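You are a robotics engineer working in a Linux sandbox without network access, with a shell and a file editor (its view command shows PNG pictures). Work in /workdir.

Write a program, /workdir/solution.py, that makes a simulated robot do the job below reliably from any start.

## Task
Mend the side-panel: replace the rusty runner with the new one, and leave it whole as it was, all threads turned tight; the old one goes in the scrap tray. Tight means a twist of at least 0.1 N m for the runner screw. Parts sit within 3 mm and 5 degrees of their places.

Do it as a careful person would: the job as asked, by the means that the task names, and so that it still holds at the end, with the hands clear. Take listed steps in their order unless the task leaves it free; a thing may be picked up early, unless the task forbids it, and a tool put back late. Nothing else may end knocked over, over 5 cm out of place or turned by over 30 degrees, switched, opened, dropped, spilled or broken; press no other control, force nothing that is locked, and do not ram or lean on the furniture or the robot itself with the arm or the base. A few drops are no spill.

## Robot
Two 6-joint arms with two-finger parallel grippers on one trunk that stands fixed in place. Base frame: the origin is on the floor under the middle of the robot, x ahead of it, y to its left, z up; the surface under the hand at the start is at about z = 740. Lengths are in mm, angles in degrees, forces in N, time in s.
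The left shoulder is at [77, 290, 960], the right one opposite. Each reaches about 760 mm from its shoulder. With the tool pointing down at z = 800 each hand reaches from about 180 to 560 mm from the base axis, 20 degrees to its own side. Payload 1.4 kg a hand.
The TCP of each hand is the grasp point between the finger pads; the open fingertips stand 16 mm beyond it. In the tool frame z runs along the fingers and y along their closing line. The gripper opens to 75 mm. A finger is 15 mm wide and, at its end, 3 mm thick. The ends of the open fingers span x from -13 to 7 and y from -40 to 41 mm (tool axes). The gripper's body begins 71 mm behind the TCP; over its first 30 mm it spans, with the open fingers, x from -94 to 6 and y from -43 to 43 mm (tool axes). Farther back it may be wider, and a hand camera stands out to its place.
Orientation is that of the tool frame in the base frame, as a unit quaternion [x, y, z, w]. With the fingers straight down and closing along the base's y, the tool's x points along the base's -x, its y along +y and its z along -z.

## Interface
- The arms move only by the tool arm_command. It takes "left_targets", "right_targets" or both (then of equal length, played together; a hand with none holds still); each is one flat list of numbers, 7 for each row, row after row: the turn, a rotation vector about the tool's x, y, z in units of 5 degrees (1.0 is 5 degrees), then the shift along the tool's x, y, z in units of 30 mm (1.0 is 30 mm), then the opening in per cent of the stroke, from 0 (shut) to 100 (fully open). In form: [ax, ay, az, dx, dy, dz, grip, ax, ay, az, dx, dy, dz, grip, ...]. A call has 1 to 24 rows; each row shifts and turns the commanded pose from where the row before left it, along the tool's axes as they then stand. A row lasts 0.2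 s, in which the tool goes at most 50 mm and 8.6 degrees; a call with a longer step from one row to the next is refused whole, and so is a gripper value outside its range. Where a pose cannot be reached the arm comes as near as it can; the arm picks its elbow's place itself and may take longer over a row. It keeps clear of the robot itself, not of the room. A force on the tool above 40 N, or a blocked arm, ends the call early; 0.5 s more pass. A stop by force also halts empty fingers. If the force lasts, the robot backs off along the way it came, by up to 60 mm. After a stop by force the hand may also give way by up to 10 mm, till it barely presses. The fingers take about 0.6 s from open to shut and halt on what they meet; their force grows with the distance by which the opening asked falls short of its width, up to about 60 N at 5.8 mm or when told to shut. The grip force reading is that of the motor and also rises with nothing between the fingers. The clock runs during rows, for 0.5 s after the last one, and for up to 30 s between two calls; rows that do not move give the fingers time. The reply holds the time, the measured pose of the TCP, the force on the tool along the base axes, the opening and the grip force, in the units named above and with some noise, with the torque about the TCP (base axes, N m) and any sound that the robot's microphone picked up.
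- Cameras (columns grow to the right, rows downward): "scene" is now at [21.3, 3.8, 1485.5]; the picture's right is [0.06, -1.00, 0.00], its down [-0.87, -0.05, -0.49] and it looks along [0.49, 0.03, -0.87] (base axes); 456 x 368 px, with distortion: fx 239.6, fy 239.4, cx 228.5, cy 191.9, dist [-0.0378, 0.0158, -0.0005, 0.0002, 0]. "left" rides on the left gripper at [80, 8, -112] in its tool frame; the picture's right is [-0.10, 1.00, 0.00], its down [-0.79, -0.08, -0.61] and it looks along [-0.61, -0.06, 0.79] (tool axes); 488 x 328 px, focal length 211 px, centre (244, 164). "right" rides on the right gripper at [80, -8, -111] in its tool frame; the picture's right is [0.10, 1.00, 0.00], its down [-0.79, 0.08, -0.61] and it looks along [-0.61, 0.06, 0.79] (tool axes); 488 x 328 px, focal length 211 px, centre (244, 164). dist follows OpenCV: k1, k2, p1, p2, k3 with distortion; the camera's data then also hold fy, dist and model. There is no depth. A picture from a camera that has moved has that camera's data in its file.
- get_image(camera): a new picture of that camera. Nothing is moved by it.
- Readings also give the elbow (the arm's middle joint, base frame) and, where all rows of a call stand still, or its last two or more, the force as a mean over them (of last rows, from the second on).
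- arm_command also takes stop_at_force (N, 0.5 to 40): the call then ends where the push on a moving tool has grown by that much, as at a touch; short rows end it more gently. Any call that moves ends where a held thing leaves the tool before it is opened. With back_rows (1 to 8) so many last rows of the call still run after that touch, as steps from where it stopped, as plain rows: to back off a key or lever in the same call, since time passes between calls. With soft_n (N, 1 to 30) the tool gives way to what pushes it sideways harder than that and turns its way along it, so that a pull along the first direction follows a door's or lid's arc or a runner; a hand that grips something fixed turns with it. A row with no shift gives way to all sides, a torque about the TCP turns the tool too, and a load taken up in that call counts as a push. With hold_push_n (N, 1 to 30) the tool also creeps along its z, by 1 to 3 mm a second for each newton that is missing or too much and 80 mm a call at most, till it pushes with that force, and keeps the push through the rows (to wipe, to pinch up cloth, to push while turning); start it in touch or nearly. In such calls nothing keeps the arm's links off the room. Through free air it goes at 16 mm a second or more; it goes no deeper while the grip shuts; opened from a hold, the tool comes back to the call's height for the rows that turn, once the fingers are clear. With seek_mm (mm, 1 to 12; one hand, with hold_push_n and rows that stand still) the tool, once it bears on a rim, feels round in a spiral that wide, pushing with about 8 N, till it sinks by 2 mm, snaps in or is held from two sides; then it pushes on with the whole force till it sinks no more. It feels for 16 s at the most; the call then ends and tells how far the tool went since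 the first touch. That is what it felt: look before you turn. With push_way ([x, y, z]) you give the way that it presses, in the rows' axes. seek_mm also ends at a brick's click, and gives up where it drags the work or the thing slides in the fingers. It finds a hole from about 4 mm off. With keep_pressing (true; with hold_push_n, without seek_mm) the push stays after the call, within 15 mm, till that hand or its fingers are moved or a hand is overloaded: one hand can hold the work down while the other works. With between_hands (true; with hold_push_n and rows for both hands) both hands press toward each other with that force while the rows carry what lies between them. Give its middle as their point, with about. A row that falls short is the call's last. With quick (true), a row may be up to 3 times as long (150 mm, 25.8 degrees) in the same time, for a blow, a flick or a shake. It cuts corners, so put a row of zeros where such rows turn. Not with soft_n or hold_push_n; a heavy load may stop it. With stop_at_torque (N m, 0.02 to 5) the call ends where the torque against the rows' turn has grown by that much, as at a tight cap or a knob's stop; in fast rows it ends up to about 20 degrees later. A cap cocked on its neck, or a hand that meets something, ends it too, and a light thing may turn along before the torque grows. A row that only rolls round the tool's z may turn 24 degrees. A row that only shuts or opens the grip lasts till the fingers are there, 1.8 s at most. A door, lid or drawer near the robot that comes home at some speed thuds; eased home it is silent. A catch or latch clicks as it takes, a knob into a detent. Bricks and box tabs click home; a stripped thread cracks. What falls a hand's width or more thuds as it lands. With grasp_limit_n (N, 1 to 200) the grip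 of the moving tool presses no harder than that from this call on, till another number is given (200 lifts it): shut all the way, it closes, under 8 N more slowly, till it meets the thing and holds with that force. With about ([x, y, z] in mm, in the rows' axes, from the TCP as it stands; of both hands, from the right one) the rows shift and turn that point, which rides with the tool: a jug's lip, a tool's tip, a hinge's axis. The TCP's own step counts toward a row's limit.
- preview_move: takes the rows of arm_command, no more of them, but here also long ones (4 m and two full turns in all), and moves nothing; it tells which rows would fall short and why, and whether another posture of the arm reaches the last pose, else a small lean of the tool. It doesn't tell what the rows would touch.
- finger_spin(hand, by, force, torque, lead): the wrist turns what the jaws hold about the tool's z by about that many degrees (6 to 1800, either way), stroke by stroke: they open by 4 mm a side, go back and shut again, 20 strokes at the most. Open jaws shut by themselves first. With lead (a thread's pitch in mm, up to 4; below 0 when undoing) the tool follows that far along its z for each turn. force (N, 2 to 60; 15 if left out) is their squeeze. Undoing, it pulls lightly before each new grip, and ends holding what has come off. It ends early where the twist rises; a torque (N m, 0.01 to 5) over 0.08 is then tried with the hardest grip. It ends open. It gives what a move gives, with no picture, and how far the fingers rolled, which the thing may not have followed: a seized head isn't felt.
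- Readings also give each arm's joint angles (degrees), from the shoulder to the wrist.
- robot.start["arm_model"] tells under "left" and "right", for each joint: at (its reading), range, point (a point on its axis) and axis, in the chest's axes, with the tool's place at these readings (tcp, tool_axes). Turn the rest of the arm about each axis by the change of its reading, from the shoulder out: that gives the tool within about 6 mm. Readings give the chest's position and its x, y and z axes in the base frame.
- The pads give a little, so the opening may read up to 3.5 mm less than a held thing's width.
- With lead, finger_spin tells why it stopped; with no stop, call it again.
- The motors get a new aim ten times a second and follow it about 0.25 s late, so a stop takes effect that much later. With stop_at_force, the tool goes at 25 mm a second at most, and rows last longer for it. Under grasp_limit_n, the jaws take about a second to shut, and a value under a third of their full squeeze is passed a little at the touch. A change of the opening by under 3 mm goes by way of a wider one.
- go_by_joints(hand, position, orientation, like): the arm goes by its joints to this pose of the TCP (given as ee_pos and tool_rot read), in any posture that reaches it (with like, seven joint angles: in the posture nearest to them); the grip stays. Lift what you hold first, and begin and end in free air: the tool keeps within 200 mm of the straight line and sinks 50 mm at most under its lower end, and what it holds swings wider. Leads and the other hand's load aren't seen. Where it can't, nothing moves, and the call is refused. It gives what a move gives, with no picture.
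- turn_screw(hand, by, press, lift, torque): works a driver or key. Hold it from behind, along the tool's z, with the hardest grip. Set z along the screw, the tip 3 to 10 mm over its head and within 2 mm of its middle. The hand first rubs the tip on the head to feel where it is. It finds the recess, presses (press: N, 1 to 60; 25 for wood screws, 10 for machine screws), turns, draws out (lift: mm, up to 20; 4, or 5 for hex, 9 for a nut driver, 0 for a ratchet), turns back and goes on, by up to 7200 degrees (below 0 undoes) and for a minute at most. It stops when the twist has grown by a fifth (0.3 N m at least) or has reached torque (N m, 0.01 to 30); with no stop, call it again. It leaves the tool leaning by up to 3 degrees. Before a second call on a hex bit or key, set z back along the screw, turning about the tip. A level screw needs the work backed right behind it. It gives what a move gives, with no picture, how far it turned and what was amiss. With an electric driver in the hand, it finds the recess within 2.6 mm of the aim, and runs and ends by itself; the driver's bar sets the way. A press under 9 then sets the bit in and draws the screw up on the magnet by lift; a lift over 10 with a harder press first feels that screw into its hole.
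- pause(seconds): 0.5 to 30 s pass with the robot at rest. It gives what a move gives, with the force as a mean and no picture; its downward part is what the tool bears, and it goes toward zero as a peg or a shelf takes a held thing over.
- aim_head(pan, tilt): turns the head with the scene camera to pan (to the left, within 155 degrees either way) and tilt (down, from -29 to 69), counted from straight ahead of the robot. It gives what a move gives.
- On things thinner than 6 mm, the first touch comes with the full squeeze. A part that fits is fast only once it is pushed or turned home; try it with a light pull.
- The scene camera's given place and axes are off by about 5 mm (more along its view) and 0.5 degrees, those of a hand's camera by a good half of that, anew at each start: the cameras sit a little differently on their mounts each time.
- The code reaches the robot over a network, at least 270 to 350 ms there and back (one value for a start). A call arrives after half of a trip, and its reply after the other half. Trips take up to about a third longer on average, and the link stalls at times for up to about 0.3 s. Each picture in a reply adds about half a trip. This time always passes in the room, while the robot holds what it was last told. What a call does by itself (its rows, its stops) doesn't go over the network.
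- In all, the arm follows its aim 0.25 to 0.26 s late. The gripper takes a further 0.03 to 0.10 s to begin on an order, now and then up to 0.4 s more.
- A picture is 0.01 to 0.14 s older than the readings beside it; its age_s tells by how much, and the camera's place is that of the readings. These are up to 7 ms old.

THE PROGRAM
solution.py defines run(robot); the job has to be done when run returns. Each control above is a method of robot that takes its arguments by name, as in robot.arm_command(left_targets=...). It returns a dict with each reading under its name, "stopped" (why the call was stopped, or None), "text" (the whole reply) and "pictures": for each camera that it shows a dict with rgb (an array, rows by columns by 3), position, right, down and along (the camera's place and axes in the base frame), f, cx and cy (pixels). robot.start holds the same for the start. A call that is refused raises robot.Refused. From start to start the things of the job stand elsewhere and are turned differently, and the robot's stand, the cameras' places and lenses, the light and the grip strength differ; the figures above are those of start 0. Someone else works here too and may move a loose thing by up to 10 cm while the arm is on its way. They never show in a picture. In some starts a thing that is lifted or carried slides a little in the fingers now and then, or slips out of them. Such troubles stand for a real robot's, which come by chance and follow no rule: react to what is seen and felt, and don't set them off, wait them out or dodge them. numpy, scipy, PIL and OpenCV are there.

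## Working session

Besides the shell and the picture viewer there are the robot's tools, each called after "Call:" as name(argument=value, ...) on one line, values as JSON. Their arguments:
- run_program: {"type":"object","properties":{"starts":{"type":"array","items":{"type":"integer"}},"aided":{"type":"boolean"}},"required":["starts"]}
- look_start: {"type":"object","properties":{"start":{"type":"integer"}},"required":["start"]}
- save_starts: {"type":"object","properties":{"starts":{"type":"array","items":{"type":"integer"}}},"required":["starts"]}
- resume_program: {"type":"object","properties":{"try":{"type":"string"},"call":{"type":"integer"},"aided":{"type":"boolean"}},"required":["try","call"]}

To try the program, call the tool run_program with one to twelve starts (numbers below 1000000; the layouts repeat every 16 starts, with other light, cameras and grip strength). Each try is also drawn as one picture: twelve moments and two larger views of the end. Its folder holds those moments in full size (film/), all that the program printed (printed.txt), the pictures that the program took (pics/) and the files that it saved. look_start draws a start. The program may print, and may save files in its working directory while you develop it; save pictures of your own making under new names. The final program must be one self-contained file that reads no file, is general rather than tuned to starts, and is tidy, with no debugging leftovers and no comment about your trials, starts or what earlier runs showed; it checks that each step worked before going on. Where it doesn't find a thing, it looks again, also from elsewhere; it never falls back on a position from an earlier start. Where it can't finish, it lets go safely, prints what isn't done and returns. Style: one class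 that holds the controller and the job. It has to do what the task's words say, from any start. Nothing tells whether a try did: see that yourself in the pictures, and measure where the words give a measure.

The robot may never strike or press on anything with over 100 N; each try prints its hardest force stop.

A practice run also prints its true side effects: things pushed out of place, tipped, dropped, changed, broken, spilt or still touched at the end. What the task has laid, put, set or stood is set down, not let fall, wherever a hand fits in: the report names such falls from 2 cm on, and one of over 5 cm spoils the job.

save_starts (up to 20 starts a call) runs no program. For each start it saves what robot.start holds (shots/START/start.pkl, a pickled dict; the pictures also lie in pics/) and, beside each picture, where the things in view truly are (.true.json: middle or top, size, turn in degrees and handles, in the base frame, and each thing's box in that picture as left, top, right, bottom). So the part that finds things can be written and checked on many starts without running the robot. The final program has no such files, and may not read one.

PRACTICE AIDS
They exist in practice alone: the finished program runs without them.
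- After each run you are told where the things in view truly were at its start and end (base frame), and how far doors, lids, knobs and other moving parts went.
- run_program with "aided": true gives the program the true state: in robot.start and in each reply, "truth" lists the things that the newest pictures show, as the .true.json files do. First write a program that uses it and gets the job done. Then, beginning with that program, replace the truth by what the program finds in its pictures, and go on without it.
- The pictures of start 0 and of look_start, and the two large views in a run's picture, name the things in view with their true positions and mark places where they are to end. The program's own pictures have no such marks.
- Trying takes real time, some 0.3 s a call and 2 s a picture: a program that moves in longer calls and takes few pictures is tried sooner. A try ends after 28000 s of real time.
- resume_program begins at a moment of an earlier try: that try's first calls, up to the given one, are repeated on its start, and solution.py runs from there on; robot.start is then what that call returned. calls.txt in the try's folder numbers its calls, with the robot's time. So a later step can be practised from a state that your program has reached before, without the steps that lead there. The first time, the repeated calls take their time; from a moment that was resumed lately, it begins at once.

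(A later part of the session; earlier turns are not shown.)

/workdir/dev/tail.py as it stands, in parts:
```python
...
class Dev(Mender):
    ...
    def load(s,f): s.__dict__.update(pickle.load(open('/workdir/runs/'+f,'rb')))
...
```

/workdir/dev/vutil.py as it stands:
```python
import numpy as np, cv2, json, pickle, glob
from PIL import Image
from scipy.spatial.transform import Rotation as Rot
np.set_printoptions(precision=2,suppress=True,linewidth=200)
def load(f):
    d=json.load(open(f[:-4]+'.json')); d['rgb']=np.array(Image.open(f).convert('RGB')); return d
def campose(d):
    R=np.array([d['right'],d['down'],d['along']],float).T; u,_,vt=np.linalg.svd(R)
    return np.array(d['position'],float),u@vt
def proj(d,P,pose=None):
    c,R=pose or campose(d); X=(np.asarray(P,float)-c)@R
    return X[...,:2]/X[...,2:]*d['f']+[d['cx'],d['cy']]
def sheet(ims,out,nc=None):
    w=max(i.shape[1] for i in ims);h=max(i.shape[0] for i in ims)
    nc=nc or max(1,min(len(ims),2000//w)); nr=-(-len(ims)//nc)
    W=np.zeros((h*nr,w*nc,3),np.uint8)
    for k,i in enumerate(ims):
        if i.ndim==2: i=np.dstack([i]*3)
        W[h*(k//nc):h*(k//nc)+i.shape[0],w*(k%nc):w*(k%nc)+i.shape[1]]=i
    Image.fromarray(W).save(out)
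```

```bash
cd /workdir; cat src/g_runners.py src/h_job.py dev/tail.py dev/e15.py dev/replay.py dev/vw.py; ls runs | tail; ls runs/017_start32
```

```text
    # ------------------------------------------------------------------ runners

    def plan_grip(self, pose, goals):
        """The hand, its pose in the runner's frame and the goal that suit best, of (cost, pose) goals."""
        plans = []
        for hand, way, offset, lean in product(HANDS, (-90, 90), (-45, -20, 0, 20, 45), (10, 18, 26, 34)):
            grip = placed(pointing(way, lean), CORNER, (0, offset, 0))
            margin = self.ease(hand, [raised(pose, height) @ grip for height in (0, 60)])
            if margin < -3:
                continue
            fingers = np.abs(carry(pose, [(x, offset + y, 0) for x in (-36, 36) for y in (-12, 12)]))
            free = np.maximum(fingers[:, 0] - 85, fingers[:, 1] - 172).min() if pose[2, 3] < 10 else 10
            for cost, goal in goals:
                least = min(margin, free, self.ease(hand, [raised(goal, height) @ grip for height in (0, 45)]))
                plans.append((min(least, 8) + 4 * min(least - 3, 0) - cost - abs(offset) / 20 - lean / 15, hand, grip, goal))
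        if not plans:
            raise Failed("a runner is out of reach")
        self.say("plan", max(plans, key=lambda plan: plan[0])[:2])
        return max(plans, key=lambda plan: plan[0])[1:]

    def sweep(self, hand, start, goal):
        """Tool poses that take the held runner level from one pose to another, clear of the driver."""
        grip, balls = inv(self.held[hand]), np.array([(0, y, 0, 25) for y in range(-110, 111, 55)])

        def azimuth(pose):
            bearing = self.bearing(hand, (pose @ grip)[:3, 3])
            return bearing + wrap(yaw_of(pose @ grip) + 180 - bearing)

        first = np.array([*start[:2, 3], yaw_of(start)])
        last = np.array([*goal[:2, 3], yaw_of(start) + azimuth(goal) - azimuth(start)])
        plans = []
        for share, turned, back in product((0.5, 0.1, 0.9), (0.5, 0.1, 0.9), (0, 50, 100)):
            via = first + (last - first) * (share, share, turned) - (back, 0, 0)
            way = [flat(x, y, CRUISE, yaw) for x, y, yaw in (*np.linspace(first, via, 4), *np.linspace(via, last, 4)[1:])]
            margin = min(self.ease(hand, [pose @ grip for pose in way]) + 15, *(self.room(pose, balls) for pose in way))
            plans.append((min(margin, 20) - back / 50 - abs(share - turned), way))
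        self.say("sweep", max(plans, key=lambda plan: plan[0])[0])
        return [pose @ grip for pose in max(plans, key=lambda plan: plan[0])[1]]

    def take_runner(self, hand, body, pose, grip):
        """Grips a runner across its walls; tells where it lay, or None if it isn't there."""
        self.go_over(hand, pose @ grip, 64)
        pose = self.locate_runner(self.look(hand), body, pose, spread_of(6, 6, 1.5, 0.6, 0.6, 3))
        if pose is None:
            return None
        self.approach(hand, raised(pose @ grip, 24))
        pose = self.locate_runner(self.look(hand), body, pose, spread_of(2, 2, 1, 0.4, 0.4, 1))
        if pose is None:
            return None
        self.settle(hand, raised(pose @ grip, 17), CORNER, 1.5)
        self.sink(hand, raised(pose @ grip, 17), 21)
        self.say("landed", apart(inv(grip) @ inv(pose) @ self.tool(hand)), self.ft(hand)[0])
        self.squeeze(hand, 0)
        self.say("gripped", self.gap(hand), apart(inv(grip) @ inv(pose) @ self.tool(hand)), self.ft(hand)[0])
        if not 38 < self.gap(hand) < 50:
            self.follow(hand, [self.lifted(hand)], 64)
            return None
        held = inv(self.tool(hand)) @ raised(pose, carry(self.tool(hand), CORNER)[2] - pose[2, 3])
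        held[1, 3] = 0
        self.held[hand] = held
        return pose

    def let_go(self, hand):
        self.squeeze(hand, 60)
        del self.held[hand]
        self.follow(hand, [raised(self.tool(hand), height) for height in (8, 20, 40, 60)])

    def scrap_old_runner(self):
        seat = flat(*SEAT)
        tray = raised(self.find("scrap tray", 18, TRAY_STENCIL, 520, 180, 0.3), 4)
        hand, grip, goal = self.plan_grip(seat, [(0, tray), (0, tray @ flat(0, 0, 0, 180))])
        if self.take_runner(hand, RUSTY, seat, grip) is None:
            raise Failed("the rusty runner could not be gripped")
        self.on_panel = []
        self.follow(hand, [raised(self.tool(hand), height) for height in (6, 14, 24)])
        self.look(hand)
        self.say("lifted", self.gap(hand), self.true("rusty runner"))
        self.travel(hand, self.sweep(hand, seat, goal))
        tray = self.locate(self.look(hand), TRAY, raised(goal, -4), spread_of(6, 6, 2, 0.6, 0.6, 3))
        self.say("tray", self.fit_score, tray is not None and apart(tray), self.gap(hand), self.true("rusty runner"))
        if tray is None:
            raise Failed("the scrap tray is not where it was")
        pose = flat(*tray[:2, 3], 4, yaw_of(tray)) @ inv(self.held[hand])
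        self.settle(hand, raised(pose, 32), carry(self.held[hand], [(0, -120, 0), (0, 120, 0)]), 3.5)
        self.sink(hand, raised(pose, 32), 37)
        self.say("in tray", apart(self.tool(hand) @ self.held[hand]), self.ft(hand)[0], self.true("rusty runner"))
        self.let_go(hand)
        self.look(hand)
        self.say("let go", self.true("rusty runner"), self.true("scrap tray"))

    @staticmethod
    def hole_miss(pose):
        """How far a runner's holes lie from the panel's, at the most."""
        return np.linalg.norm((carry(pose, [(0, y, 0) for y in SCREW_YS]) - PANEL_HOLES)[:, :2], axis=1).max()

    def lay_runner(self, hand, goal, tolerance):
        """Sets the held new runner down on the panel, again and again until it lies that near the goal."""
        ends = [(0, SCREW_YS[0], 0), (0, SCREW_YS[-1], 0)]
        body = NEW_ON_PANEL if goal[2, 3] else NEW_ON_TABLE
        self.approach(hand, raised(goal, 18) @ inv(self.held[hand]))
        seen = self.locate_runner(self.look(hand), body, self.tool(hand) @ self.held[hand], spread_of(1, 4, 1, 1.5, 1, 1))
        if seen is not None:
            self.held[hand] = inv(self.tool(hand)) @ seen
        aim = goal
        for _ in range(6):
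            hover = raised(aim, 6) @ inv(self.held[hand])
            self.settle(hand, hover, carry(self.held[hand], ends), tolerance, 3)
            self.sink(hand, hover, 10)
            view = self.look(hand)
            expected = self.tool(hand) @ self.held[hand]
            seen = self.locate_runner(view, body, flat(*expected[:2, 3], goal[2, 3], yaw_of(expected)), spread_of(2, 2, 0.2, 0.2, 0.2, 1))
            if seen is None:
                raise Failed("the new runner was not seen on the panel")
            miss = np.linalg.norm((carry(seen, ends) - carry(goal, ends))[:, :2], axis=1).max()
            self.say("laid", apart(inv(goal) @ expected), apart(inv(goal) @ seen), round(miss, 2), self.ft(hand)[0], self.true("runner"))
            self.held[hand] = inv(self.tool(hand)) @ seen
            if miss < tolerance:
                break
        self.let_go(hand)
        self.hidden = runner_solids(seen)
        return self.locate_runner(self.look(hand), body, seen, spread_of(2, 2, 0.2, 0.2, 0.2, 1))

    def lay_bys(self):
        """Places, each with a cost, at which to change grip: askew on the panel, or on the bare table before it."""
        askew = [(15 + abs(y) / 20, flat(-40, y, BOARD, yaw)) for yaw in (-20, 20) for y in (-40, 0, 40)]
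        before = [flat(-145, y, 0, yaw) for yaw in (-8, 8) for y in (-240, -180, -120, -40, 40)]
        footprint = np.dstack([*np.mgrid[-32:33:8, -136:137:8], np.zeros((9, 35))])
        return askew + [(20, pose) for pose in before if self.on_grid(self.bare, carry(pose, footprint)).mean() > 0.97]

    def seat_new_runner(self):
        """Lays the new runner over the panel's holes, by way of a lay-by where one grip can't turn it so far."""
        seat, pose = flat(*SEAT), None
        for _ in range(6):
            if pose is None:
                pose = self.find("new runner", 6, RUNNER_STENCIL, 430, 360, 0.15)
            hand, grip, goal = self.plan_grip(pose, [(0, seat)] + self.lay_bys())
            self.say("goal", apart(goal), apart(grip))
            pose = self.take_runner(hand, NEW_ON_TABLE if pose[2, 3] < 10 else NEW_ON_PANEL, pose, grip)
            if pose is None:
                continue
            self.hidden = []
            self.follow(hand, [raised(self.tool(hand), height) for height in (6, 14, 24)])
            self.travel(hand, self.sweep(hand, pose, goal))
            self.say("carried", self.gap(hand), self.true("runner"))
            pose = self.lay_runner(hand, goal, 0.55 if goal is seat else 4)
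            self.say("lies", pose is not None and (apart(inv(seat) @ pose), self.hole_miss(pose)), self.true("runner"))
            self.keep()
            if pose is not None and self.hole_miss(pose) < 0.9:
                return
        raise Failed("the new runner is not over the panel's holes")

    # ------------------------------------------------------------------ the job

    def calibrate(self, hand):
        """Shows the jig to a hand's camera from several sides."""
        hole = max(PANEL_HOLES, key=lambda hole: self.ease(hand, [self.pinching(hand, hole, 20)]))
        self.go_over(hand, raised(self.pinching(hand, hole, 20), 110), 20)
        self.look(hand)
        for turn in (-45, 45):
            self.travel(hand, [raised(self.pinching(hand, hole, 25, turn), 55)])
            self.look(hand)

    def begin(self):
        for hand in HANDS:
            if not self.find_mount(hand, self.robot.start["pictures"][hand]):
                self.say("NO MOUNT", hand)
        self.survey()
        for hand in HANDS:
            self.calibrate(hand)

import pickle, time
np.set_printoptions(precision=2,suppress=True,linewidth=200)
class Dev(Mender):
    def __init__(s,robot):
        s.log=[('start',robot.start)]; s.out=open('out.txt','w'); s.n=0; s.truth={}; s.views=[]; s.t0=time.time()
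        Mender.__init__(s,robot); s.note(robot.start); s.p0=s.truth.get('oak side-panel',{}).get('centre',[0,0])[:2]
    def note(s,r):
        for t in r.get('truth') or []:
            if 'centre' in t: s.truth[t['name']]=t
    def call(s,name,**k):
        s.n+=1; r=Mender.call(s,name,**k); s.log.append((name,r)); s.note(r)
        if r.get('stopped'): s.say('STOPPED',r['stopped'][:110])
        for l in r.get('text','').splitlines():
            if 'sound' in l.lower() or 'heard' in l.lower(): s.say('SOUND',l[:150])
        return r
    def say(s,*a): print(f"#{s.n} t={s.now['time_s']:.0f}",*a,file=s.out,flush=True)
    def take_in(s,h,*a,**k):
        v=Mender.take_in(s,h,*a,**k); s.views.append(dict(state=s.state.copy(),n=s.n,hand=h,camera=v['camera'],tool=s.tool(h),score=v['score'],rgb=v['rgb'],gap=s.gap(h)))
        if s.loud or not v['found'] or v['score'][2]: s.say('look',h[0],'%.0f/%d w%g'%v['score'],v['found'],v['step'].round(1))
        return v
    loud=False
    def screws_true(s,near=None):
        T=[((np.array(t['centre'])-[*s.p0,740]).astype(int).tolist(),int(t['yaw']),t['tilt']) for t in s.now.get('truth') or [] if t['name']=='runner screw']
        return T if near is None else [t for t in T if np.hypot(t[0][0]-near[0],t[0][1]-near[1])<20]
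    def true(s,name):
        t=[t for t in s.now.get('truth') or [] if t['name']==name and 'centre' in t]
        return t and ((np.array(t[0]['centre'])-[*s.p0,740]).astype(int).tolist(),int(t[0]['yaw']),t[0]['tilt'])
    def keep(s):
        "snapshot of the controller for a resumed run"
        pickle.dump({k:v for k,v in s.__dict__.items() if k not in('robot','log','out','views','now','t0')},open(f'keep{s.n}.pkl','wb')); s.say('KEEP')
    def load(s,f): s.__dict__.update(pickle.load(open('/workdir/runs/'+f,'rb')))
    def ft(s,h): return np.array(s.now[h+'_ft_force']),np.array(s.now[h+'_wrist_torque'])
def run(robot):
    m=Dev(robot)
    try: job(m)
    except Failed as e: print('FAILED',e); m.say('FAILED',e)
    finally: pickle.dump(m.log,open('log.pkl','wb')); pickle.dump(m.views,open('views.pkl','wb')); print('real s',round(time.time()-m.t0))
def setup(m):
    m.state[:2]=m.truth['oak side-panel']['centre'][:2]
    for h in HANDS: m.find_mount(h,m.robot.start['pictures'][h]); m.take_in(h,m.robot.start['pictures'][h])
def steps(m):
    S=[m.begin]+[lambda h=h:m.turn_screw(h,1) for h in PANEL_HOLES]
    S+=[lambda a=a,b=b:m.move_screw(a,b) for a,b in zip(PANEL_HOLES,STAND_HOLES)]
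    S+=[m.scrap_old_runner,m.seat_new_runner]
    S+=[lambda k=k:m.move_screw(STAND_HOLES[k],PANEL_HOLES[k]) for k in(2,0,1)]
    S+=[lambda h=h:m.turn_screw(h,-1) for h in PANEL_HOLES]
    return S+[lambda:[m.park(h) for h in HANDS]]
def job(m):
    m.stage=0
    #LOAD
    for f in steps(m)[m.stage:]:
        m.say('=== STAGE',m.stage); f(); m.stage+=1; m.keep()
import sys,time; sys.path.insert(0,'/workdir/dev')
from vutil import *
import glob
exec(''.join(open(f).read() for f in sorted(glob.glob('/workdir/src/[a-x]_*.py'))))
class Fake:
    def __init__(s,st): s.start=st
def draw(m,view,body,cam,k=2):
    im=cv2.resize(view['rgb'],None,fx=k,fy=k,interpolation=cv2.INTER_CUBIC); P,n,c=m.edges(view,body,cam); uv=m.project(view,cam,P)
    if len(P):
      for u in np.int32(uv[m.in_sight(view,uv)]*k): im[u[1],u[0]]=(0,255,0)
    return im
def replay(run,pxy,show=True):
    log=pickle.load(open(f'/workdir/runs/{run}/log.pkl','rb')); m=Mender(Fake(log[0][1])); m.state[:2]=np.array(pxy)+[4,-5]; V=[]
    for name,r in log:
        m.now.update(r)
        for h,d in (r.get('pictures') or {}).items():
            if h=='scene': continue
            t=time.time(); v=m.take_in(h,d); v['hand']=h; v['body']=m.fixture(); v['tool']=m.tool(h); v['gap']=m.gap(h); v['q']=m.joints(h); V.append(v)
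            if show: print(len(V)-1,h[0],m.tool(h)[:3,3].round(0),'%.0f/%d w%g'%v['score'],v['found'],'step',v['step'].round(1),'q',m.joints(h).round().astype(int),'slack',m.slack(h,m.state),'mount',m.state[m.part[h]['mount']][:3].round(1),m.state[:4].round(1),'%.1fs'%(time.time()-t))
    return m,V
if __name__=='__main__':
    m,V=replay('004_start0',(440,-20))
    sheet([draw(m,v,v['body'],v['camera'],1)[:230] for v in V],'/workdir/view/a.png')
import sys; sys.path.insert(0,'/workdir/dev')
from vutil import *
# vw.py run scale halfw halfh n1 n2 ... : crops about the fingertips of the views taken at these calls (a:b = range)
V=pickle.load(open(f'/workdir/runs/{sys.argv[1]}/views.pkl','rb')); k=float(sys.argv[2]); w,h=int(sys.argv[3]),int(sys.argv[4]); ims=[]
for a in sys.argv[5:]:
    lo,hi=(a.split(':')+[a])[:2]
    for v in V:
        if int(lo)<=v['n']<=int(hi):
            im=v['rgb'][max(0,136-h):136+h,max(0,244-w):244+w]; im=cv2.resize(im,None,fx=k,fy=k,interpolation=cv2.INTER_CUBIC)
            cv2.putText(im,f"{v['n']}{v['hand'][0]}",(3,14),0,.5,(0,255,0),1); ims.append(im)
sheet(ims,'/workdir/view/a.png')
015_start25
015_start26
015_start29
015_start30
015_start31
016_start0
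017_start32
017_start33
017_start37
017_start42
calls.txt
film
film.png
keep104.pkl
keep124.pkl
keep140.pkl
keep15.pkl
keep158.pkl
keep177.pkl
keep44.pkl
keep74.pkl
log.pkl
out.txt
pics
printed.txt
solution.py
views.pkl
```

```bash
cd /workdir; cut -c1-230 runs/017_start32/out.txt | grep -v "stroke\|back" ; echo; grep "stroke\|back" runs/017_start32/out.txt | head -30 | cut -c1-200
```

```text
#0 t=0 === STAGE 0
#15 t=34 KEEP
#15 t=34 === STAGE 1
#19 t=47   settled 1 0.68
#44 t=120 KEEP
#44 t=120 === STAGE 2
#49 t=133   settled 1 0.64
#74 t=207 KEEP
#74 t=207 === STAGE 3
#79 t=224   settled 1 0.91
#104 t=298 KEEP
#104 t=298 === STAGE 4
#104 t=298 move left 20
#112 t=319   settled 5 1.08
#113 t=320 straddle [0.01 0.52 4.1 ] [ 1.1 -1.   0.8]
#115 t=322 pinch [-0.24  0.61  1.86] 9.5 [ 1.3 -0.4  2.6] [([-24, -85, 32], -42, 2)]
#116 t=325 lifted 9.5 [-1.   0.4 -1.6] [([-25, -85, 53], -42, 2)]
#122 t=337 peck 0 [-0.11 -0.12  5.07] [ 0.32  0.21 -6.41] 9.5 [ 0.3 -0.5  4.8] [([-34, 225, 20], -8, 2)]
#124 t=339 let go [([-34, 225, 20], -8, 0)]
#124 t=339 KEEP
#124 t=339 === STAGE 5
#124 t=339 move left 14
#128 t=348   settled 1 1.18
#129 t=350 straddle [-0.96 -0.26  4.51] [0.  1.2 1.6]
#131 t=351 pinch [-0.23  0.09  5.03] 9.2 [ 0.7 -0.6  3.4] [([-25, 10, 31], -107, 0)]
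#132 t=354 lifted 9.0 [-0.6  0.5 -1.4] [([-27, 12, 52], -107, 2)]
#138 t=365 peck 0 [-0.27 -0.    5.44] [ 0.45 -0.52 -7.39] 9.2 [-1.2  0.8  5.2] [([1, 224, 19], -80, 1)]
#140 t=368 let go [([1, 225, 20], -80, 0)]
#140 t=368 KEEP
#140 t=368 === STAGE 6
#140 t=368 move left 14
#144 t=376   settled 1 1.02
#145 t=377 straddle [ 0.3  -0.77  4.57] [ 0.5 -0.2  1.3]
#147 t=378 pinch [ 0.36 -0.77  4.22] 9.5 [0.1 0.7 2.3] [([-25, 105, 31], 112, 0)]
#148 t=382 lifted 9.5 [-0.3  0.1 -0.4] [([-27, 106, 55], 112, 1)]
#155 t=396   settled 2 0.38
#156 t=398 peck 0 [0.33 0.1  5.38] [-0.25 -0.14 -7.8 ] 9.5 [-0.8  0.7  3.1] [([35, 225, 19], 130, 0)]
#158 t=400 let go [([35, 225, 20], 130, 0)]
#158 t=400 KEEP
#158 t=400 === STAGE 7
#160 t=404 scrap tray 0.71631926 [ -5.39 357.39   0.     0.     0.    96.  ]
#160 t=404 plan (7.333333333333333, 'left')
#162 t=412 runner 131/266 [0.15 0.18 0.24] [ 0.14  0.19 -0.29 -0.09 -0.18  0.09]
#164 t=416 runner 153/285 [0.18 0.19 0.12] [-0.22 -0.38 -0.38 -0.02 -0.12  0.03]
#165 t=419   settled 1 1.43
#166 t=421 landed [-0.83 -0.25 -1.77 -0.37 -0.37 -0.05] [ 0.  -0.2  4.6]
#167 t=423 gripped 44.2 [-0.37  0.14 -2.01 -0.3  -0.12 -0.14] [-0.4  1.7  4.9]
#169 t=424 lifted 44.2 ([-26, 1, 50], -90, 1)
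#169 t=424 sweep 20.0
#171 t=430 tray (np.float64(59.726751896142375), 164) [ -9.94 355.32  -0.6    0.05   0.16  95.54] 44.2 ([-10, 351, 75], 5, 2)
#173 t=436   settled 2 1.42
#174 t=439 in tray [ -9.6  354.95   3.87  -0.27  -0.2   95.56] [ 0.4 -0.4  3.5] ([-10, 356, 11], 6, 1)
#177 t=442 let go ([-10, 356, 10], 6, 0) ([-7, 356, 14], 6, 0)
#177 t=442 KEEP
#177 t=442 === STAGE 8
#179 t=445 new runner 0.63104606 [   7.89 -232.42    0.     -0.     -0.    -92.  ]
#179 t=445 plan (7.333333333333333, 'right')
#179 t=445 goal [-25.    0.   27.3   0.    0.    0. ] [   0.      3.13   16.8  -122.05  122.05   10.68]
#181 t=456 runner 79/166 [0.87 0.8  0.93] [ 4.54  2.57  1.26 -0.11  0.13 -1.92]
#183 t=459 runner 108/220 [1.14 0.59 0.79] [ 0.28 -0.4  -0.12  0.19 -0.09 -0.06]
#184 t=462   settled 1 0.66
#185 t=464 landed [ 0.71  0.13  3.08 -0.11 -0.19 -0.15] [-1.3 -1.   3.6]
#186 t=466 gripped 44.2 [ 0.07 -0.04  3.05 -0.11 -0.3  -0.15] [-0.7 -0.3  3.3]
#187 t=468 sweep 19.6
#188 t=472 carried 44.2 ([-26, -2, 79], -90, 1)
#190 t=475 runner 47/77 [0.99 0.47 0.59] [-0.27 -0.4   1.96 -1.65  0.12  0.27]
#193 t=483   settled 3 1.01
#195 t=485 no runner (np.float64(27.668674467041868), 80)
#195 t=485 FAILED the new runner was not seen on the panel

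#21 t=52 stroke 199 0.02 8.8 [-3.8 -1.7  2.5] [([-25, -85, 26], 108, 0)]
#22 t=54    back [ 2.15 -0.35  0.11] [-0.65  0.1   0.  ]
#23 t=58 stroke 399 -0.01 9.5 [-2.4 -1.3 -0.2] [([-25, -85, 27], -54, 0)]
#24 t=61    back [ 1.5  -0.87 -0.14] [-1.1   0.36  0.  ]
#25 t=64 stroke 598 0.03 9.2 [-0.6  0.4  0.5] [([-25, -85, 27], 145, 0)]
#26 t=67    back [-0.23 -0.89 -0.2 ] [-1.03  0.63  0.  ]
#27 t=70 stroke 797 0.01 9.5 [-2.6 -0.9  1.5] [([-25, -85, 28], -16, 0)]
#28 t=73    back [-2.18 -0.2  -0.01] [-0.37  0.69  0.  ]
#29 t=76 stroke 996 0.05 9.5 [-1.9 -1.2  0.8] [([-25, -85, 28], -173, 0)]
#30 t=79    back [ 1.37 -0.19 -0.21] [-0.78  0.75  0.  ]
#31 t=82 stroke 1195 0.03 9.5 [-3.4 -1.1  2.5] [([-25, -85, 29], 25, 0)]
#32 t=85    back [ 1.58 -0.47 -0.18] [-1.26  0.89  0.  ]
#33 t=88 stroke 1394 0.04 9.5 [-3.  -0.8  0.4] [([-25, -85, 29], -133, 0)]
#34 t=91    back [-0.82 -1.56 -0.13] [-1.01  1.36  0.  ]
#35 t=94 stroke 1593 0.05 9.5 [-2.9  0.2  1.8] [([-25, -85, 30], 65, 0)]
#36 t=97    back [ 1.82  0.79 -0.21] [-1.55  1.12  0.  ]
#37 t=100 stroke 1792 -0.0 9.5 [-2.6 -0.2  0.8] [([-25, -85, 30], -96, 0)]
#38 t=103    back [-1.39 -1.28 -0.3 ] [-1.14  1.51  0.  ]
#39 t=106 stroke 1991 0.03 9.2 [-2.5 -1.1  0.6] [([-25, -85, 31], 106, 0)]
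#40 t=110    back [ 1.66 -0.49 -0.02] [-1.64  1.66  0.  ]
#41 t=113 stroke 2191 0.02 9.5 [-0.7  0.7  0.5] [([-24, -85, 31], -54, 1)]
#42 t=116    back [ 1.79 -0.2  -0.38] [-2.17  1.71  0.  ]
#43 t=119 stroke 2390 -0.01 9.5 [-1.  -0.1  0.7] [([-24, -85, 32], -42, 1)]
#51 t=138 stroke 200 -0.0 9.0 [-2.4 -1.9  1. ] [([-25, 10, 26], 110, 0)]
#52 t=141    back [-0.69  0.52 -0.16] [ 0.21 -0.16  0.  ]
#53 t=144 stroke 399 0.05 9.5 [-2.3 -0.5  0.3] [([-25, 10, 27], -53, 0)]
#54 t=147    back [ 1.55 -0.58 -0.58] [-0.26  0.02  0.  ]
#55 t=150 stroke 598 0.03 9.5 [-2.3 -1.7  0.3] [([-25, 10, 27], 148, 0)]
#56 t=153    back [-0.78  0.06 -0.31] [-0.02  0.    0.  ]
#57 t=156 stroke 797 0.02 9.5 [-0.2 -0.8  0.7] [([-25, 10, 28], -13, 0)]
```

```bash
cd /workdir; cut -c1-200 runs/017_start42/out.txt | head -100
```

```text
#0 t=0 === STAGE 0
#15 t=34 KEEP
#15 t=34 === STAGE 1
#21 t=54   settled 2 0.67
#23 t=58 stroke 139 0.05 0.0 [-2.1  2.7  1.2] [([-25, -85, 25], -90, 0)]
#24 t=60    back [  8.58 -12.46  12.54] [-2.57  3.74  0.  ]
#25 t=63 stroke 280 0.01 0.0 [0.4 0.6 1.3] [([-25, -85, 25], -90, 0)]
#26 t=65    back [ 5.29 -6.48  8.38] [-4.16  5.68  0.  ]
#27 t=68 stroke 420 0.04 0.0 [-3.6  2.7  1.8] [([-25, -85, 25], -90, 0)]
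#28 t=70    back [ 2.29 -3.74  7.31] [-4.85  6.8   0.  ]
#29 t=72 stroke 560 0.05 8.9 [-4.   4.1  0.7] [([-25, -85, 26], 50, 0)]
#30 t=75    back [ 1.06 -1.5   5.48] [-5.16  7.25  0.  ]
#31 t=77 stroke 701 -0.0 0.0 [-3.7  3.5  0.5] [([-25, -85, 26], 49, 0)]
#32 t=80    back [-1.7  -0.81  3.44] [-4.65  7.49  0.  ]
#33 t=82 stroke 841 0.01 0.0 [-2.4  4.1  1.1] [([-25, -85, 26], 11, 0)]
#34 t=85    back [ 2.38 -2.59  6.93] [-5.37  8.27  0.  ]
#35 t=87 stroke 981 0.03 8.9 [-0.8  0.5 -0.3] [([-25, -85, 26], 147, 0)]
#36 t=90    back [ 1.22 -3.41  5.76] [-5.73  9.29  0.  ]
#37 t=92 STOPPED stopped in row 7 (left hand): the held thing left the tool; the commanded pose is now the measured one
#37 t=92 stroke 1076 -0.05 0.0 [ 1.4 -1.   0.1] [([-25, -85, 26], 144, 0)]
#38 t=99    back [-2.17  4.59  1.4 ] [-5.08  7.92  0.  ]
#39 t=101 stroke 1216 0.07 8.9 [-4.1  3.5  0.9] [([-25, -85, 27], 7, 0)]
#40 t=104    back [0.87 1.12 5.1 ] [-5.34  7.58  0.  ]
#41 t=106 stroke 1356 0.03 8.9 [-0.8  0.2 -0.1] [([-25, -85, 27], 148, 0)]
#42 t=109    back [0.56 1.62 5.  ] [-5.51  7.09  0.  ]
#43 t=111 stroke 1496 0.07 8.9 [-4.6  3.8  2.2] [([-25, -85, 27], -81, 0)]
#44 t=114    back [0.94 1.9  4.86] [-5.79  6.52  0.  ]
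#45 t=116 stroke 1636 0.05 8.9 [-4.4  4.3  1.5] [([-25, -85, 28], 58, 0)]
#46 t=118    back [0.48 0.36 4.88] [-5.94  6.42  0.  ]
#47 t=121 stroke 1776 0.04 8.9 [-2.9  2.1  1.7] [([-25, -85, 28], -170, 0)]
#48 t=123    back [1.1  2.37 5.18] [-6.27  5.71  0.  ]
#49 t=126 stroke 1915 -0.04 7.9 [-3.1  2.3  1.6] [([-25, -85, 29], -33, 0)]
#50 t=128    back [-2.54  3.25  1.96] [-5.5   4.73  0.  ]
#51 t=131 stroke 2055 0.02 9.2 [-4.6  3.7  1.5] [([-25, -85, 29], 101, 0)]
#52 t=133    back [0.19 0.84 4.79] [-5.56  4.48  0.  ]
#53 t=136 stroke 2195 0.06 8.9 [-3.2  3.7  0.7] [([-25, -85, 29], -122, 0)]
#54 t=137 STOPPED stopped in row 3 (left hand): the force on the tool passed its limit at 40 N (the readings are from after the 
#54 t=137    back [3.1  1.89 3.19] [-6.49  3.91  0.  ]
#55 t=140 stroke 2199 0.08 9.2 [-4.8  5.2  3.3] [([-25, -85, 29], -118, 0)]
#56 t=143    back [-2.07 -5.5   1.99] [-5.87  5.56  0.  ]
#57 t=145 stroke 2339 -0.0 8.9 [-2.3  3.7  1.6] [([-25, -85, 30], 9, 0)]
#58 t=146 KEEP
#58 t=146 === STAGE 2
#64 t=163   settled 3 1.19
#66 t=168 stroke 200 0.05 8.9 [-3.7  2.3  2. ] [([-25, 10, 26], 109, 0)]
#67 t=171    back [-0.26  3.8  -0.9 ] [ 0.08 -1.14  0.  ]
#68 t=174 stroke 399 -0.02 9.2 [-0.5  0.9  1.3] [([-25, 10, 27], -50, 0)]
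#69 t=177    back [-1.05  1.82 -1.06] [ 0.39 -1.69  0.  ]
#70 t=180 stroke 598 0.05 9.2 [-4.8  0.7  2.2] [([-25, 10, 27], 147, 0)]
#71 t=183    back [-0.22  3.6  -1.08] [ 0.46 -2.77  0.  ]
#72 t=186 stroke 797 0.05 9.6 [-4.7  2.9  2.3] [([-25, 10, 28], -12, 0)]
#73 t=189    back [ 0.09  1.9  -0.78] [ 0.43 -3.34  0.  ]
#74 t=192 stroke 995 0.02 9.2 [-4.5  1.1  2. ] [([-25, 10, 28], -174, 0)]
#75 t=196    back [ 0.3  -4.52 -0.52] [ 0.34 -1.98  0.  ]
#76 t=199 stroke 1194 0.01 9.6 [1.3 0.5 2.5] [([-25, 10, 29], 25, 0)]
#77 t=202    back [-0.36  2.97 -0.93] [ 0.45 -2.87  0.  ]
#78 t=205 stroke 1393 0.03 9.6 [ 0.  -0.2  0.2] [([-25, 10, 29], -135, 0)]
#79 t=208    back [ 0.71  0.74 -0.59] [ 0.24 -3.09  0.  ]
#80 t=211 stroke 1592 -0.0 9.2 [-0.3 -0.6  0.5] [([-25, 10, 30], 63, 0)]
#81 t=214    back [-0.71 -3.29 -0.67] [ 0.45 -2.11  0.  ]
#82 t=217 stroke 1791 0.03 9.2 [-3.4  2.7  2.3] [([-25, 10, 30], -98, 0)]
#83 t=220    back [-0.92 -2.4  -1.  ] [ 0.73 -1.39  0.  ]
#84 t=223 stroke 1990 0.02 9.2 [0.5 0.5 1.7] [([-25, 10, 31], 100, 0)]
#85 t=226    back [-1.8  -3.31 -1.  ] [ 1.27 -0.39  0.  ]
#86 t=229 stroke 2189 0.01 9.6 [-1.   0.3 -0.3] [([-25, 9, 31], -61, 1)]
#87 t=232    back [ 2.07 -2.29 -0.54] [0.64 0.3  0.  ]
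#88 t=235 stroke 2387 0.01 0.0 [-2.5 -0.7  1.2] [([-25, 10, 31], -90, 0)]
#89 t=236 KEEP
#89 t=236 === STAGE 3
#94 t=249   settled 1 0.37
#96 t=254 stroke 199 0.04 8.9 [-2.6  0.4  4. ] [([-25, 105, 26], 109, 0)]
#97 t=257    back [-1.46 -1.64 -0.04] [0.44 0.49 0.  ]
#98 t=260 stroke 398 0.06 9.2 [-1.5  1.2  3. ] [([-25, 105, 27], -52, 0)]
#99 t=263    back [-0.04 -1.69  0.4 ] [0.45 1.   0.  ]
#100 t=266 stroke 597 0.02 9.2 [-2.7  1.1  2.7] [([-25, 105, 27], 148, 0)]
#101 t=269    back [-0.77 -2.47 -0.15] [0.68 1.74 0.  ]
#102 t=272 stroke 796 0.06 9.2 [-1.2  0.5  2.4] [([-25, 105, 28], -12, 0)]
#103 t=275    back [-0.53 -0.72  0.35] [0.84 1.96 0.  ]
#104 t=278 stroke 995 0.05 9.2 [-2.   1.   0.4] [([-25, 105, 28], -172, 0)]
#105 t=282    back [-0.94 -1.79  0.31] [1.12 2.5  0.  ]
#106 t=284 stroke 1195 -0.0 9.2 [-1.7  1.   2.6] [([-25, 105, 29], 28, 0)]
#107 t=288    back [ 1.39 -2.01  0.08] [0.71 3.1  0.  ]
#108 t=291 stroke 1394 0.04 9.6 [-0.7  0.2  2.9] [([-25, 105, 29], -133, 0)]
#109 t=294    back [-1.04 -0.88  0.14] [1.02 3.36 0.  ]
#110 t=297 stroke 1593 0.01 9.2 [-1.8  0.1  1.7] [([-25, 105, 30], 67, 0)]
#111 t=300    back [-0.68 -0.74  0.2 ] [1.22 3.59 0.  ]
#112 t=303 stroke 1792 -0.01 9.6 [-0.2  1.6  1.5] [([-25, 105, 30], -93, 0)]
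#113 t=306    back [-1.32 -1.17  0.08] [1.62 3.94 0.  ]
#114 t=309 stroke 1991 0.02 9.2 [-0.9  1.5  1.8] [([-25, 105, 31], 106, 0)]
#115 t=312    back [-1.03 -0.83 -0.2 ] [1.93 4.19 0.  ]
#116 t=315 stroke 2191 0.02 9.6 [-2.9  0.6  1.8] [([-24, 105, 31], -54, 1)]
#117 t=318    back [-0.59 -0.97 -0.18] [2.1  4.48 0.  ]
#118 t=321 stroke 2390 0.03 9.2 [-0.6  0.3  0.9] [([-25, 105, 32], 104, 2)]
#119 t=323 KEEP
#119 t=323 === STAGE 4
#119 t=323 move left 20
#123 t=334   settled 1 0.59
#124 t=336 straddle [ 0.82 -0.83  3.42] [ 0.8 -0.6  0.9]
#126 t=337 pinch [ 1.31 -0.59  4.42] 9.2 [0.7 0.9 0.9] [([-25, -85, 30], 9, 0)]
#127 t=340 lifted 9.6 [ 1.3  0.3 -6.9] [([-25, -85, 33], 9, 1)]
```

```bash
cd /workdir; python3 - <<'E'
import pickle,numpy as np
L=pickle.load(open('runs/017_start42/log.pkl','rb'))
for i in list(range(20,32))+[37,38,53,54,55]:
    n,r=L[i]; print(i,n,r['time_s'],r['left_joint angles'],r['left_ee_pos'],r['left_finger_gap']); 
print(L[24][1]['text']); print(L[54][1]['text']); print(L[37][1]['text'])
E
cut -c1-200 runs/017_start33/out.txt | head -100 | grep -n -B2 -A3 " 0.0 \[\| 7.9 \|STOPPED"
```

```text
20 arm_command 51.1 [31.1, 66.7, 0.0, 42.8, 56.6, 63.4, -75.5] [521.4, -20.6, 801.5] 20.1
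21 arm_command 53.5 [30.9, 64.5, 0.0, 46.0, 54.5, 63.4, -75.0] [521.9, -19.2, 807.7] 20.1
22 arm_command 55.1 [30.9, 64.6, 0.0, 46.0, 53.4, 63.3, -75.1] [525.3, -21.7, 807.5] 20.1
23 arm_command 57.6 [40.0, 65.6, 0.0, 45.8, 53.2, 117.0, 69.5] [513.6, -29.9, 799.3] 0.0
24 arm_command 60.0 [31.6, 63.8, 0.0, 48.0, 49.5, 63.2, -75.4] [529.3, -31.7, 808.4] 20.1
25 arm_command 62.8 [39.9, 66.4, 0.0, 44.4, 54.4, 116.6, 69.2] [512.9, -29.6, 797.2] 0.0
26 arm_command 65.2 [31.2, 63.0, 0.0, 50.5, 48.6, 63.1, -75.4] [526.2, -25.7, 803.9] 19.8
27 arm_command 67.7 [40.0, 66.0, 0.0, 44.9, 53.9, 116.8, 69.4] [513.6, -30.2, 800.1] 0.0
28 arm_command 70.1 [31.2, 62.5, 0.0, 51.7, 48.4, 63.2, -75.5] [523.4, -23.1, 802.5] 19.8
29 arm_command 72.5 [39.6, 65.6, 0.0, 46.1, 53.6, 116.6, 69.1] [512.5, -25.0, 796.6] 8.9
30 arm_command 74.7 [31.1, 61.8, 0.0, 53.4, 47.6, 63.3, -75.9] [522.1, -20.9, 800.7] 20.1
31 arm_command 77.2 [39.6, 66.0, 0.0, 45.4, 54.7, 116.7, 69.3] [510.5, -24.3, 796.2] 0.0
37 arm_command 91.9 [37.7, 53.6, 0.0, 71.2, 23.5, 102.6, 21.8] [514.7, -25.9, 800.4] 0.0
38 arm_command 99.0 [30.6, 61.4, 0.0, 55.1, 47.3, 63.1, -76.4] [519.2, -14.8, 796.1] 20.1
53 arm_command 135.5 [39.7, 64.7, 0.0, 47.6, 53.1, 116.3, 69.0] [509.7, -25.2, 797.9] 8.9
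54 arm_command 136.8 [39.5, 63.8, 0.0, 49.7, 50.0, 116.1, 64.5] [513.0, -24.2, 797.4] 20.1
55 arm_command 140.2 [39.8, 66.2, 0.0, 45.2, 54.9, 117.0, 69.1] [510.6, -24.5, 795.6] 9.2
time_s: 60.0
left_ee_pos: [529.3, -31.7, 808.4]
left_tool_rot: [0.794, 0.541, -0.153, 0.231]
left_ft_force: [0.0, -0.6, 1.4]
left_wrist_torque: [-0.01, -0.03, 0.04]
left_finger_gap: 20.1
left_grasp_force: 0.1
left_joint angles: [31.6, 63.8, 0.0, 48.0, 49.5, 63.2, -75.4]
left_elbow: [279.1, 164.9, 1076.1]
right_ee_pos: [236.9, -421.3, 961.0]
right_tool_rot: [0.227, 0.968, -0.003, 0.11]
right_ft_force: [-0.3, -0.3, 1.6]
right_wrist_torque: [0.0, -0.04, 0.0]
right_finger_gap: 19.5
right_grasp_force: 0.1
right_joint angles: [-36.2, -14.0, 0.0, 120.2, 62.1, 85.4, -9.2]
right_elbow: [25.1, -273.8, 1216.1]
left joints allow a turn about the tool's z of: [40.0, -30.0]
chest position: [-0.0, 0.0, 960.1]
chest axes: [[1.0, 0.0, 0.0], [0.0, 1.0, 0.0], [0.0, 0.0, 1.0]]
head pan, tilt: [14.8, 57.8]
time_s: 136.8
left_ee_pos: [513.0, -24.2, 797.4]
left_tool_rot: [-0.24, 0.934, 0.028, 0.262]
left_ft_force: [-1.9, 2.1, -0.1]
left_wrist_torque: [0.06, -0.02, 0.01]
left_finger_gap: 20.1
left_grasp_force: 0.1
left_joint angles: [39.5, 63.8, 0.0, 49.7, 50.0, 116.1, 64.5]
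left_elbow: [258.0, 137.0, 1075.9]
right_ee_pos: [235.9, -420.7, 960.4]
right_tool_rot: [0.228, 0.968, -0.002, 0.109]
right_ft_force: [-0.2, 0.6, 1.0]
right_wrist_torque: [0.0, -0.03, 0.0]
right_finger_gap: 19.5
right_grasp_force: 0.0
right_joint angles: [-36.1, -14.1, 0.0, 120.4, 62.1, 85.4, -9.2]
right_elbow: [23.9, -274.0, 1215.9]
left joints allow a turn about the tool's z of: [40.0, -50.0]
chest position: [-0.0, 0.0, 960.1]
chest axes: [[1.0, 0.0, 0.0], [0.0, 1.0, 0.0], [0.0, 0.0, 1.0]]
head pan, tilt: [14.8, 57.8]
stops so far: 1, the hardest at 40 N
stopped in row 3 (left hand): the force on the tool passed its limit at 40 N (the readings are from after the stop); the commanded pose is now the measured one
time_s: 91.9
left_ee_pos: [514.7, -25.9, 800.4]
left_tool_rot: [0.102, 0.951, -0.043, 0.288]
left_ft_force: [1.4, -1.0, 0.1]
left_wrist_torque: [-0.01, 0.02, 0.05]
left_finger_gap: 0.0
left_grasp_force: 44.2
left_joint angles: [37.7, 53.6, 0.0, 71.2, 23.5, 102.6, 21.8]
left_elbow: [244.0, 157.9, 1116.8]
right_ee_pos: [235.9, -420.9, 960.4]
right_tool_rot: [0.228, 0.968, -0.002, 0.109]
right_ft_force: [-0.5, 0.0, -0.2]
right_wrist_torque: [0.02, -0.02, 0.04]
right_finger_gap: 19.5
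right_grasp_force: 0.0
right_joint angles: [-36.2, -14.1, 0.0, 120.4, 62.1, 85.3, -9.2]
right_elbow: [23.9, -274.0, 1215.9]
left joints allow a turn about the tool's z of: [140.0, -90.0]
chest position: [-0.0, 0.0, 960.1]
chest axes: [[1.0, 0.0, 0.0], [0.0, 1.0, 0.0], [0.0, 0.0, 1.0]]
head pan, tilt: [14.8, 57.8]
stopped in row 7 (left hand): the held thing left the tool; the commanded pose is now the measured one
25-#42 t=117 stroke 2186 -0.0 9.4 [-3.2 -1.5  2.9] [([-25, -85, 31], -64, 1)]
26-#43 t=120    back [ 0.07 -0.39 -0.48] [ 4.71 -2.49  0.  ]
27:#44 t=123 STOPPED stopped in row 10 (right hand): the held thing left the tool; the commanded pose is now the measured one
28:#44 t=123 stroke 2338 -0.03 0.0 [1.7 0.1 0. ] [([-25, -85, 31], -141, 0)]
29-#45 t=124 KEEP
30-#45 t=124 === STAGE 2
31-#51 t=140   settled 3 0.57
--
52-#73 t=208 stroke 2189 0.04 9.4 [-2.1 -1.1  0. ] [([-24, 10, 31], -57, 0)]
53-#74 t=211    back [ 0.14  0.02 -0.12] [2.39 0.36 0.  ]
54:#75 t=214 stroke 2387 0.05 7.9 [-4.2 -0.3  0.9] [([-25, 10, 31], -114, 0)]
55-#76 t=215 KEEP
56-#76 t=215 === STAGE 3
57-#81 t=232   settled 1 0.67
--
70-#95 t=275 stroke 1392 0.04 9.5 [-3.   1.   2.3] [([-25, 105, 29], -162, 0)]
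71-#96 t=278    back [-0.19 -6.65 -0.01] [-3.37 -3.59  0.  ]
72:#97 t=281 stroke 1591 0.01 0.0 [-1.2  1.3  0.3] [([-25, 105, 29], 170, 0)]
73-#98 t=289    back [-1.11 -5.5  -0.2 ] [-3.04 -1.95  0.  ]
74:#99 t=292 stroke 1790 0.02 7.9 [-2.3  2.   2.3] [([-25, 105, 30], -5, 0)]
75-#100 t=295    back [ 2.44 -1.33 -0.23] [-3.77 -1.55  0.  ]
76-#101 t=298 stroke 1989 0.04 9.4 [-3.4  1.3  2.4] [([-25, 105, 30], 148, 0)]
77-#102 t=301    back [-1.55  1.18 -0.43] [-3.31 -1.9   0.  ]
```

```bash
cd /workdir; cut -c1-230 runs/017_start37/out.txt | grep -v "stroke\|back" | tail -32; python3 dev/vw.py 017_start32 2 244 136 188:196
```

```text
#132 t=371 === STAGE 5
#132 t=371 move left 20
#137 t=388   settled 1 0.92
#138 t=389 straddle [0.02 0.47 2.81] [-0.1  0.3  1. ]
#140 t=391 pinch [-0.21  0.56  2.64] 9.5 [-1.3  0.2  1.5] [([-25, 10, 31], -103, 0)]
#141 t=394 lifted 9.5 [ 0.4  0.7 -0.9] [([-28, 12, 50], -103, 1)]
#147 t=407   settled 1 0.27
#148 t=409 peck 0 [-0.21 -0.09  5.34] [ 0.63  0.12 -7.55] 9.5 [-0.8  0.4  4.5] [([0, 224, 20], -80, 0)]
#150 t=412 let go [([0, 224, 20], -79, 0)]
#150 t=412 KEEP
#150 t=412 === STAGE 6
#150 t=412 move left 14
#154 t=420   settled 1 0.73
#155 t=422 straddle [-1.17  0.6   3.5 ] [0.6 0.  0.8]
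#157 t=423 pinch [-1.25  1.03  3.54] 9.5 [0.1 0.  0.8] [([-25, 105, 31], 98, 0)]
#158 t=427 lifted 9.5 [ 1.9 -1.5 -0.7] [([-28, 106, 53], 98, 1)]
#166 t=444   settled 3 0.63
#167 t=445 peck 0 [ 0.51 -0.27  5.61] [-0.21 -0.35 -8.66] 9.5 [-1.2 -0.4  3.7] [([34, 226, 19], 115, 1)]
#169 t=448 let go [([35, 226, 20], 115, 0)]
#169 t=448 KEEP
#169 t=448 === STAGE 7
#171 t=452 scrap tray 0.733695 [ 22.54 356.03   0.     0.     0.   104.  ]
#171 t=452 plan (5.733333333333333, 'left')
#173 t=461 runner 128/235 [0.1  0.08] [-0.26 -0.2  -0.46 -0.08 -0.17  0.14]
#175 t=465 runner 165/329 [0.31 0.08 0.08] [ 0.06 -0.47 -0.15 -0.16 -0.08 -0.05]
#176 t=470   settled 1 0.16
#177 t=472 landed [-1.99 -0.85 -1.09 -0.05 -0.05 -0.09] [0.  1.5 3.5]
#178 t=474 gripped 44.3 [-2.71  0.45 -0.5  -0.38 -0.53 -0.6 ] [-1.5  1.4  4. ]
#180 t=475 lifted 44.0 ([-27, 3, 38], -90, 1)
#180 t=475 sweep 20.0
#182 t=481 tray (np.float64(56.35111091065266), 212) False 44.0 ([12, 348, 73], 13, 1)
#182 t=481 FAILED the scrap tray is not where it was
```

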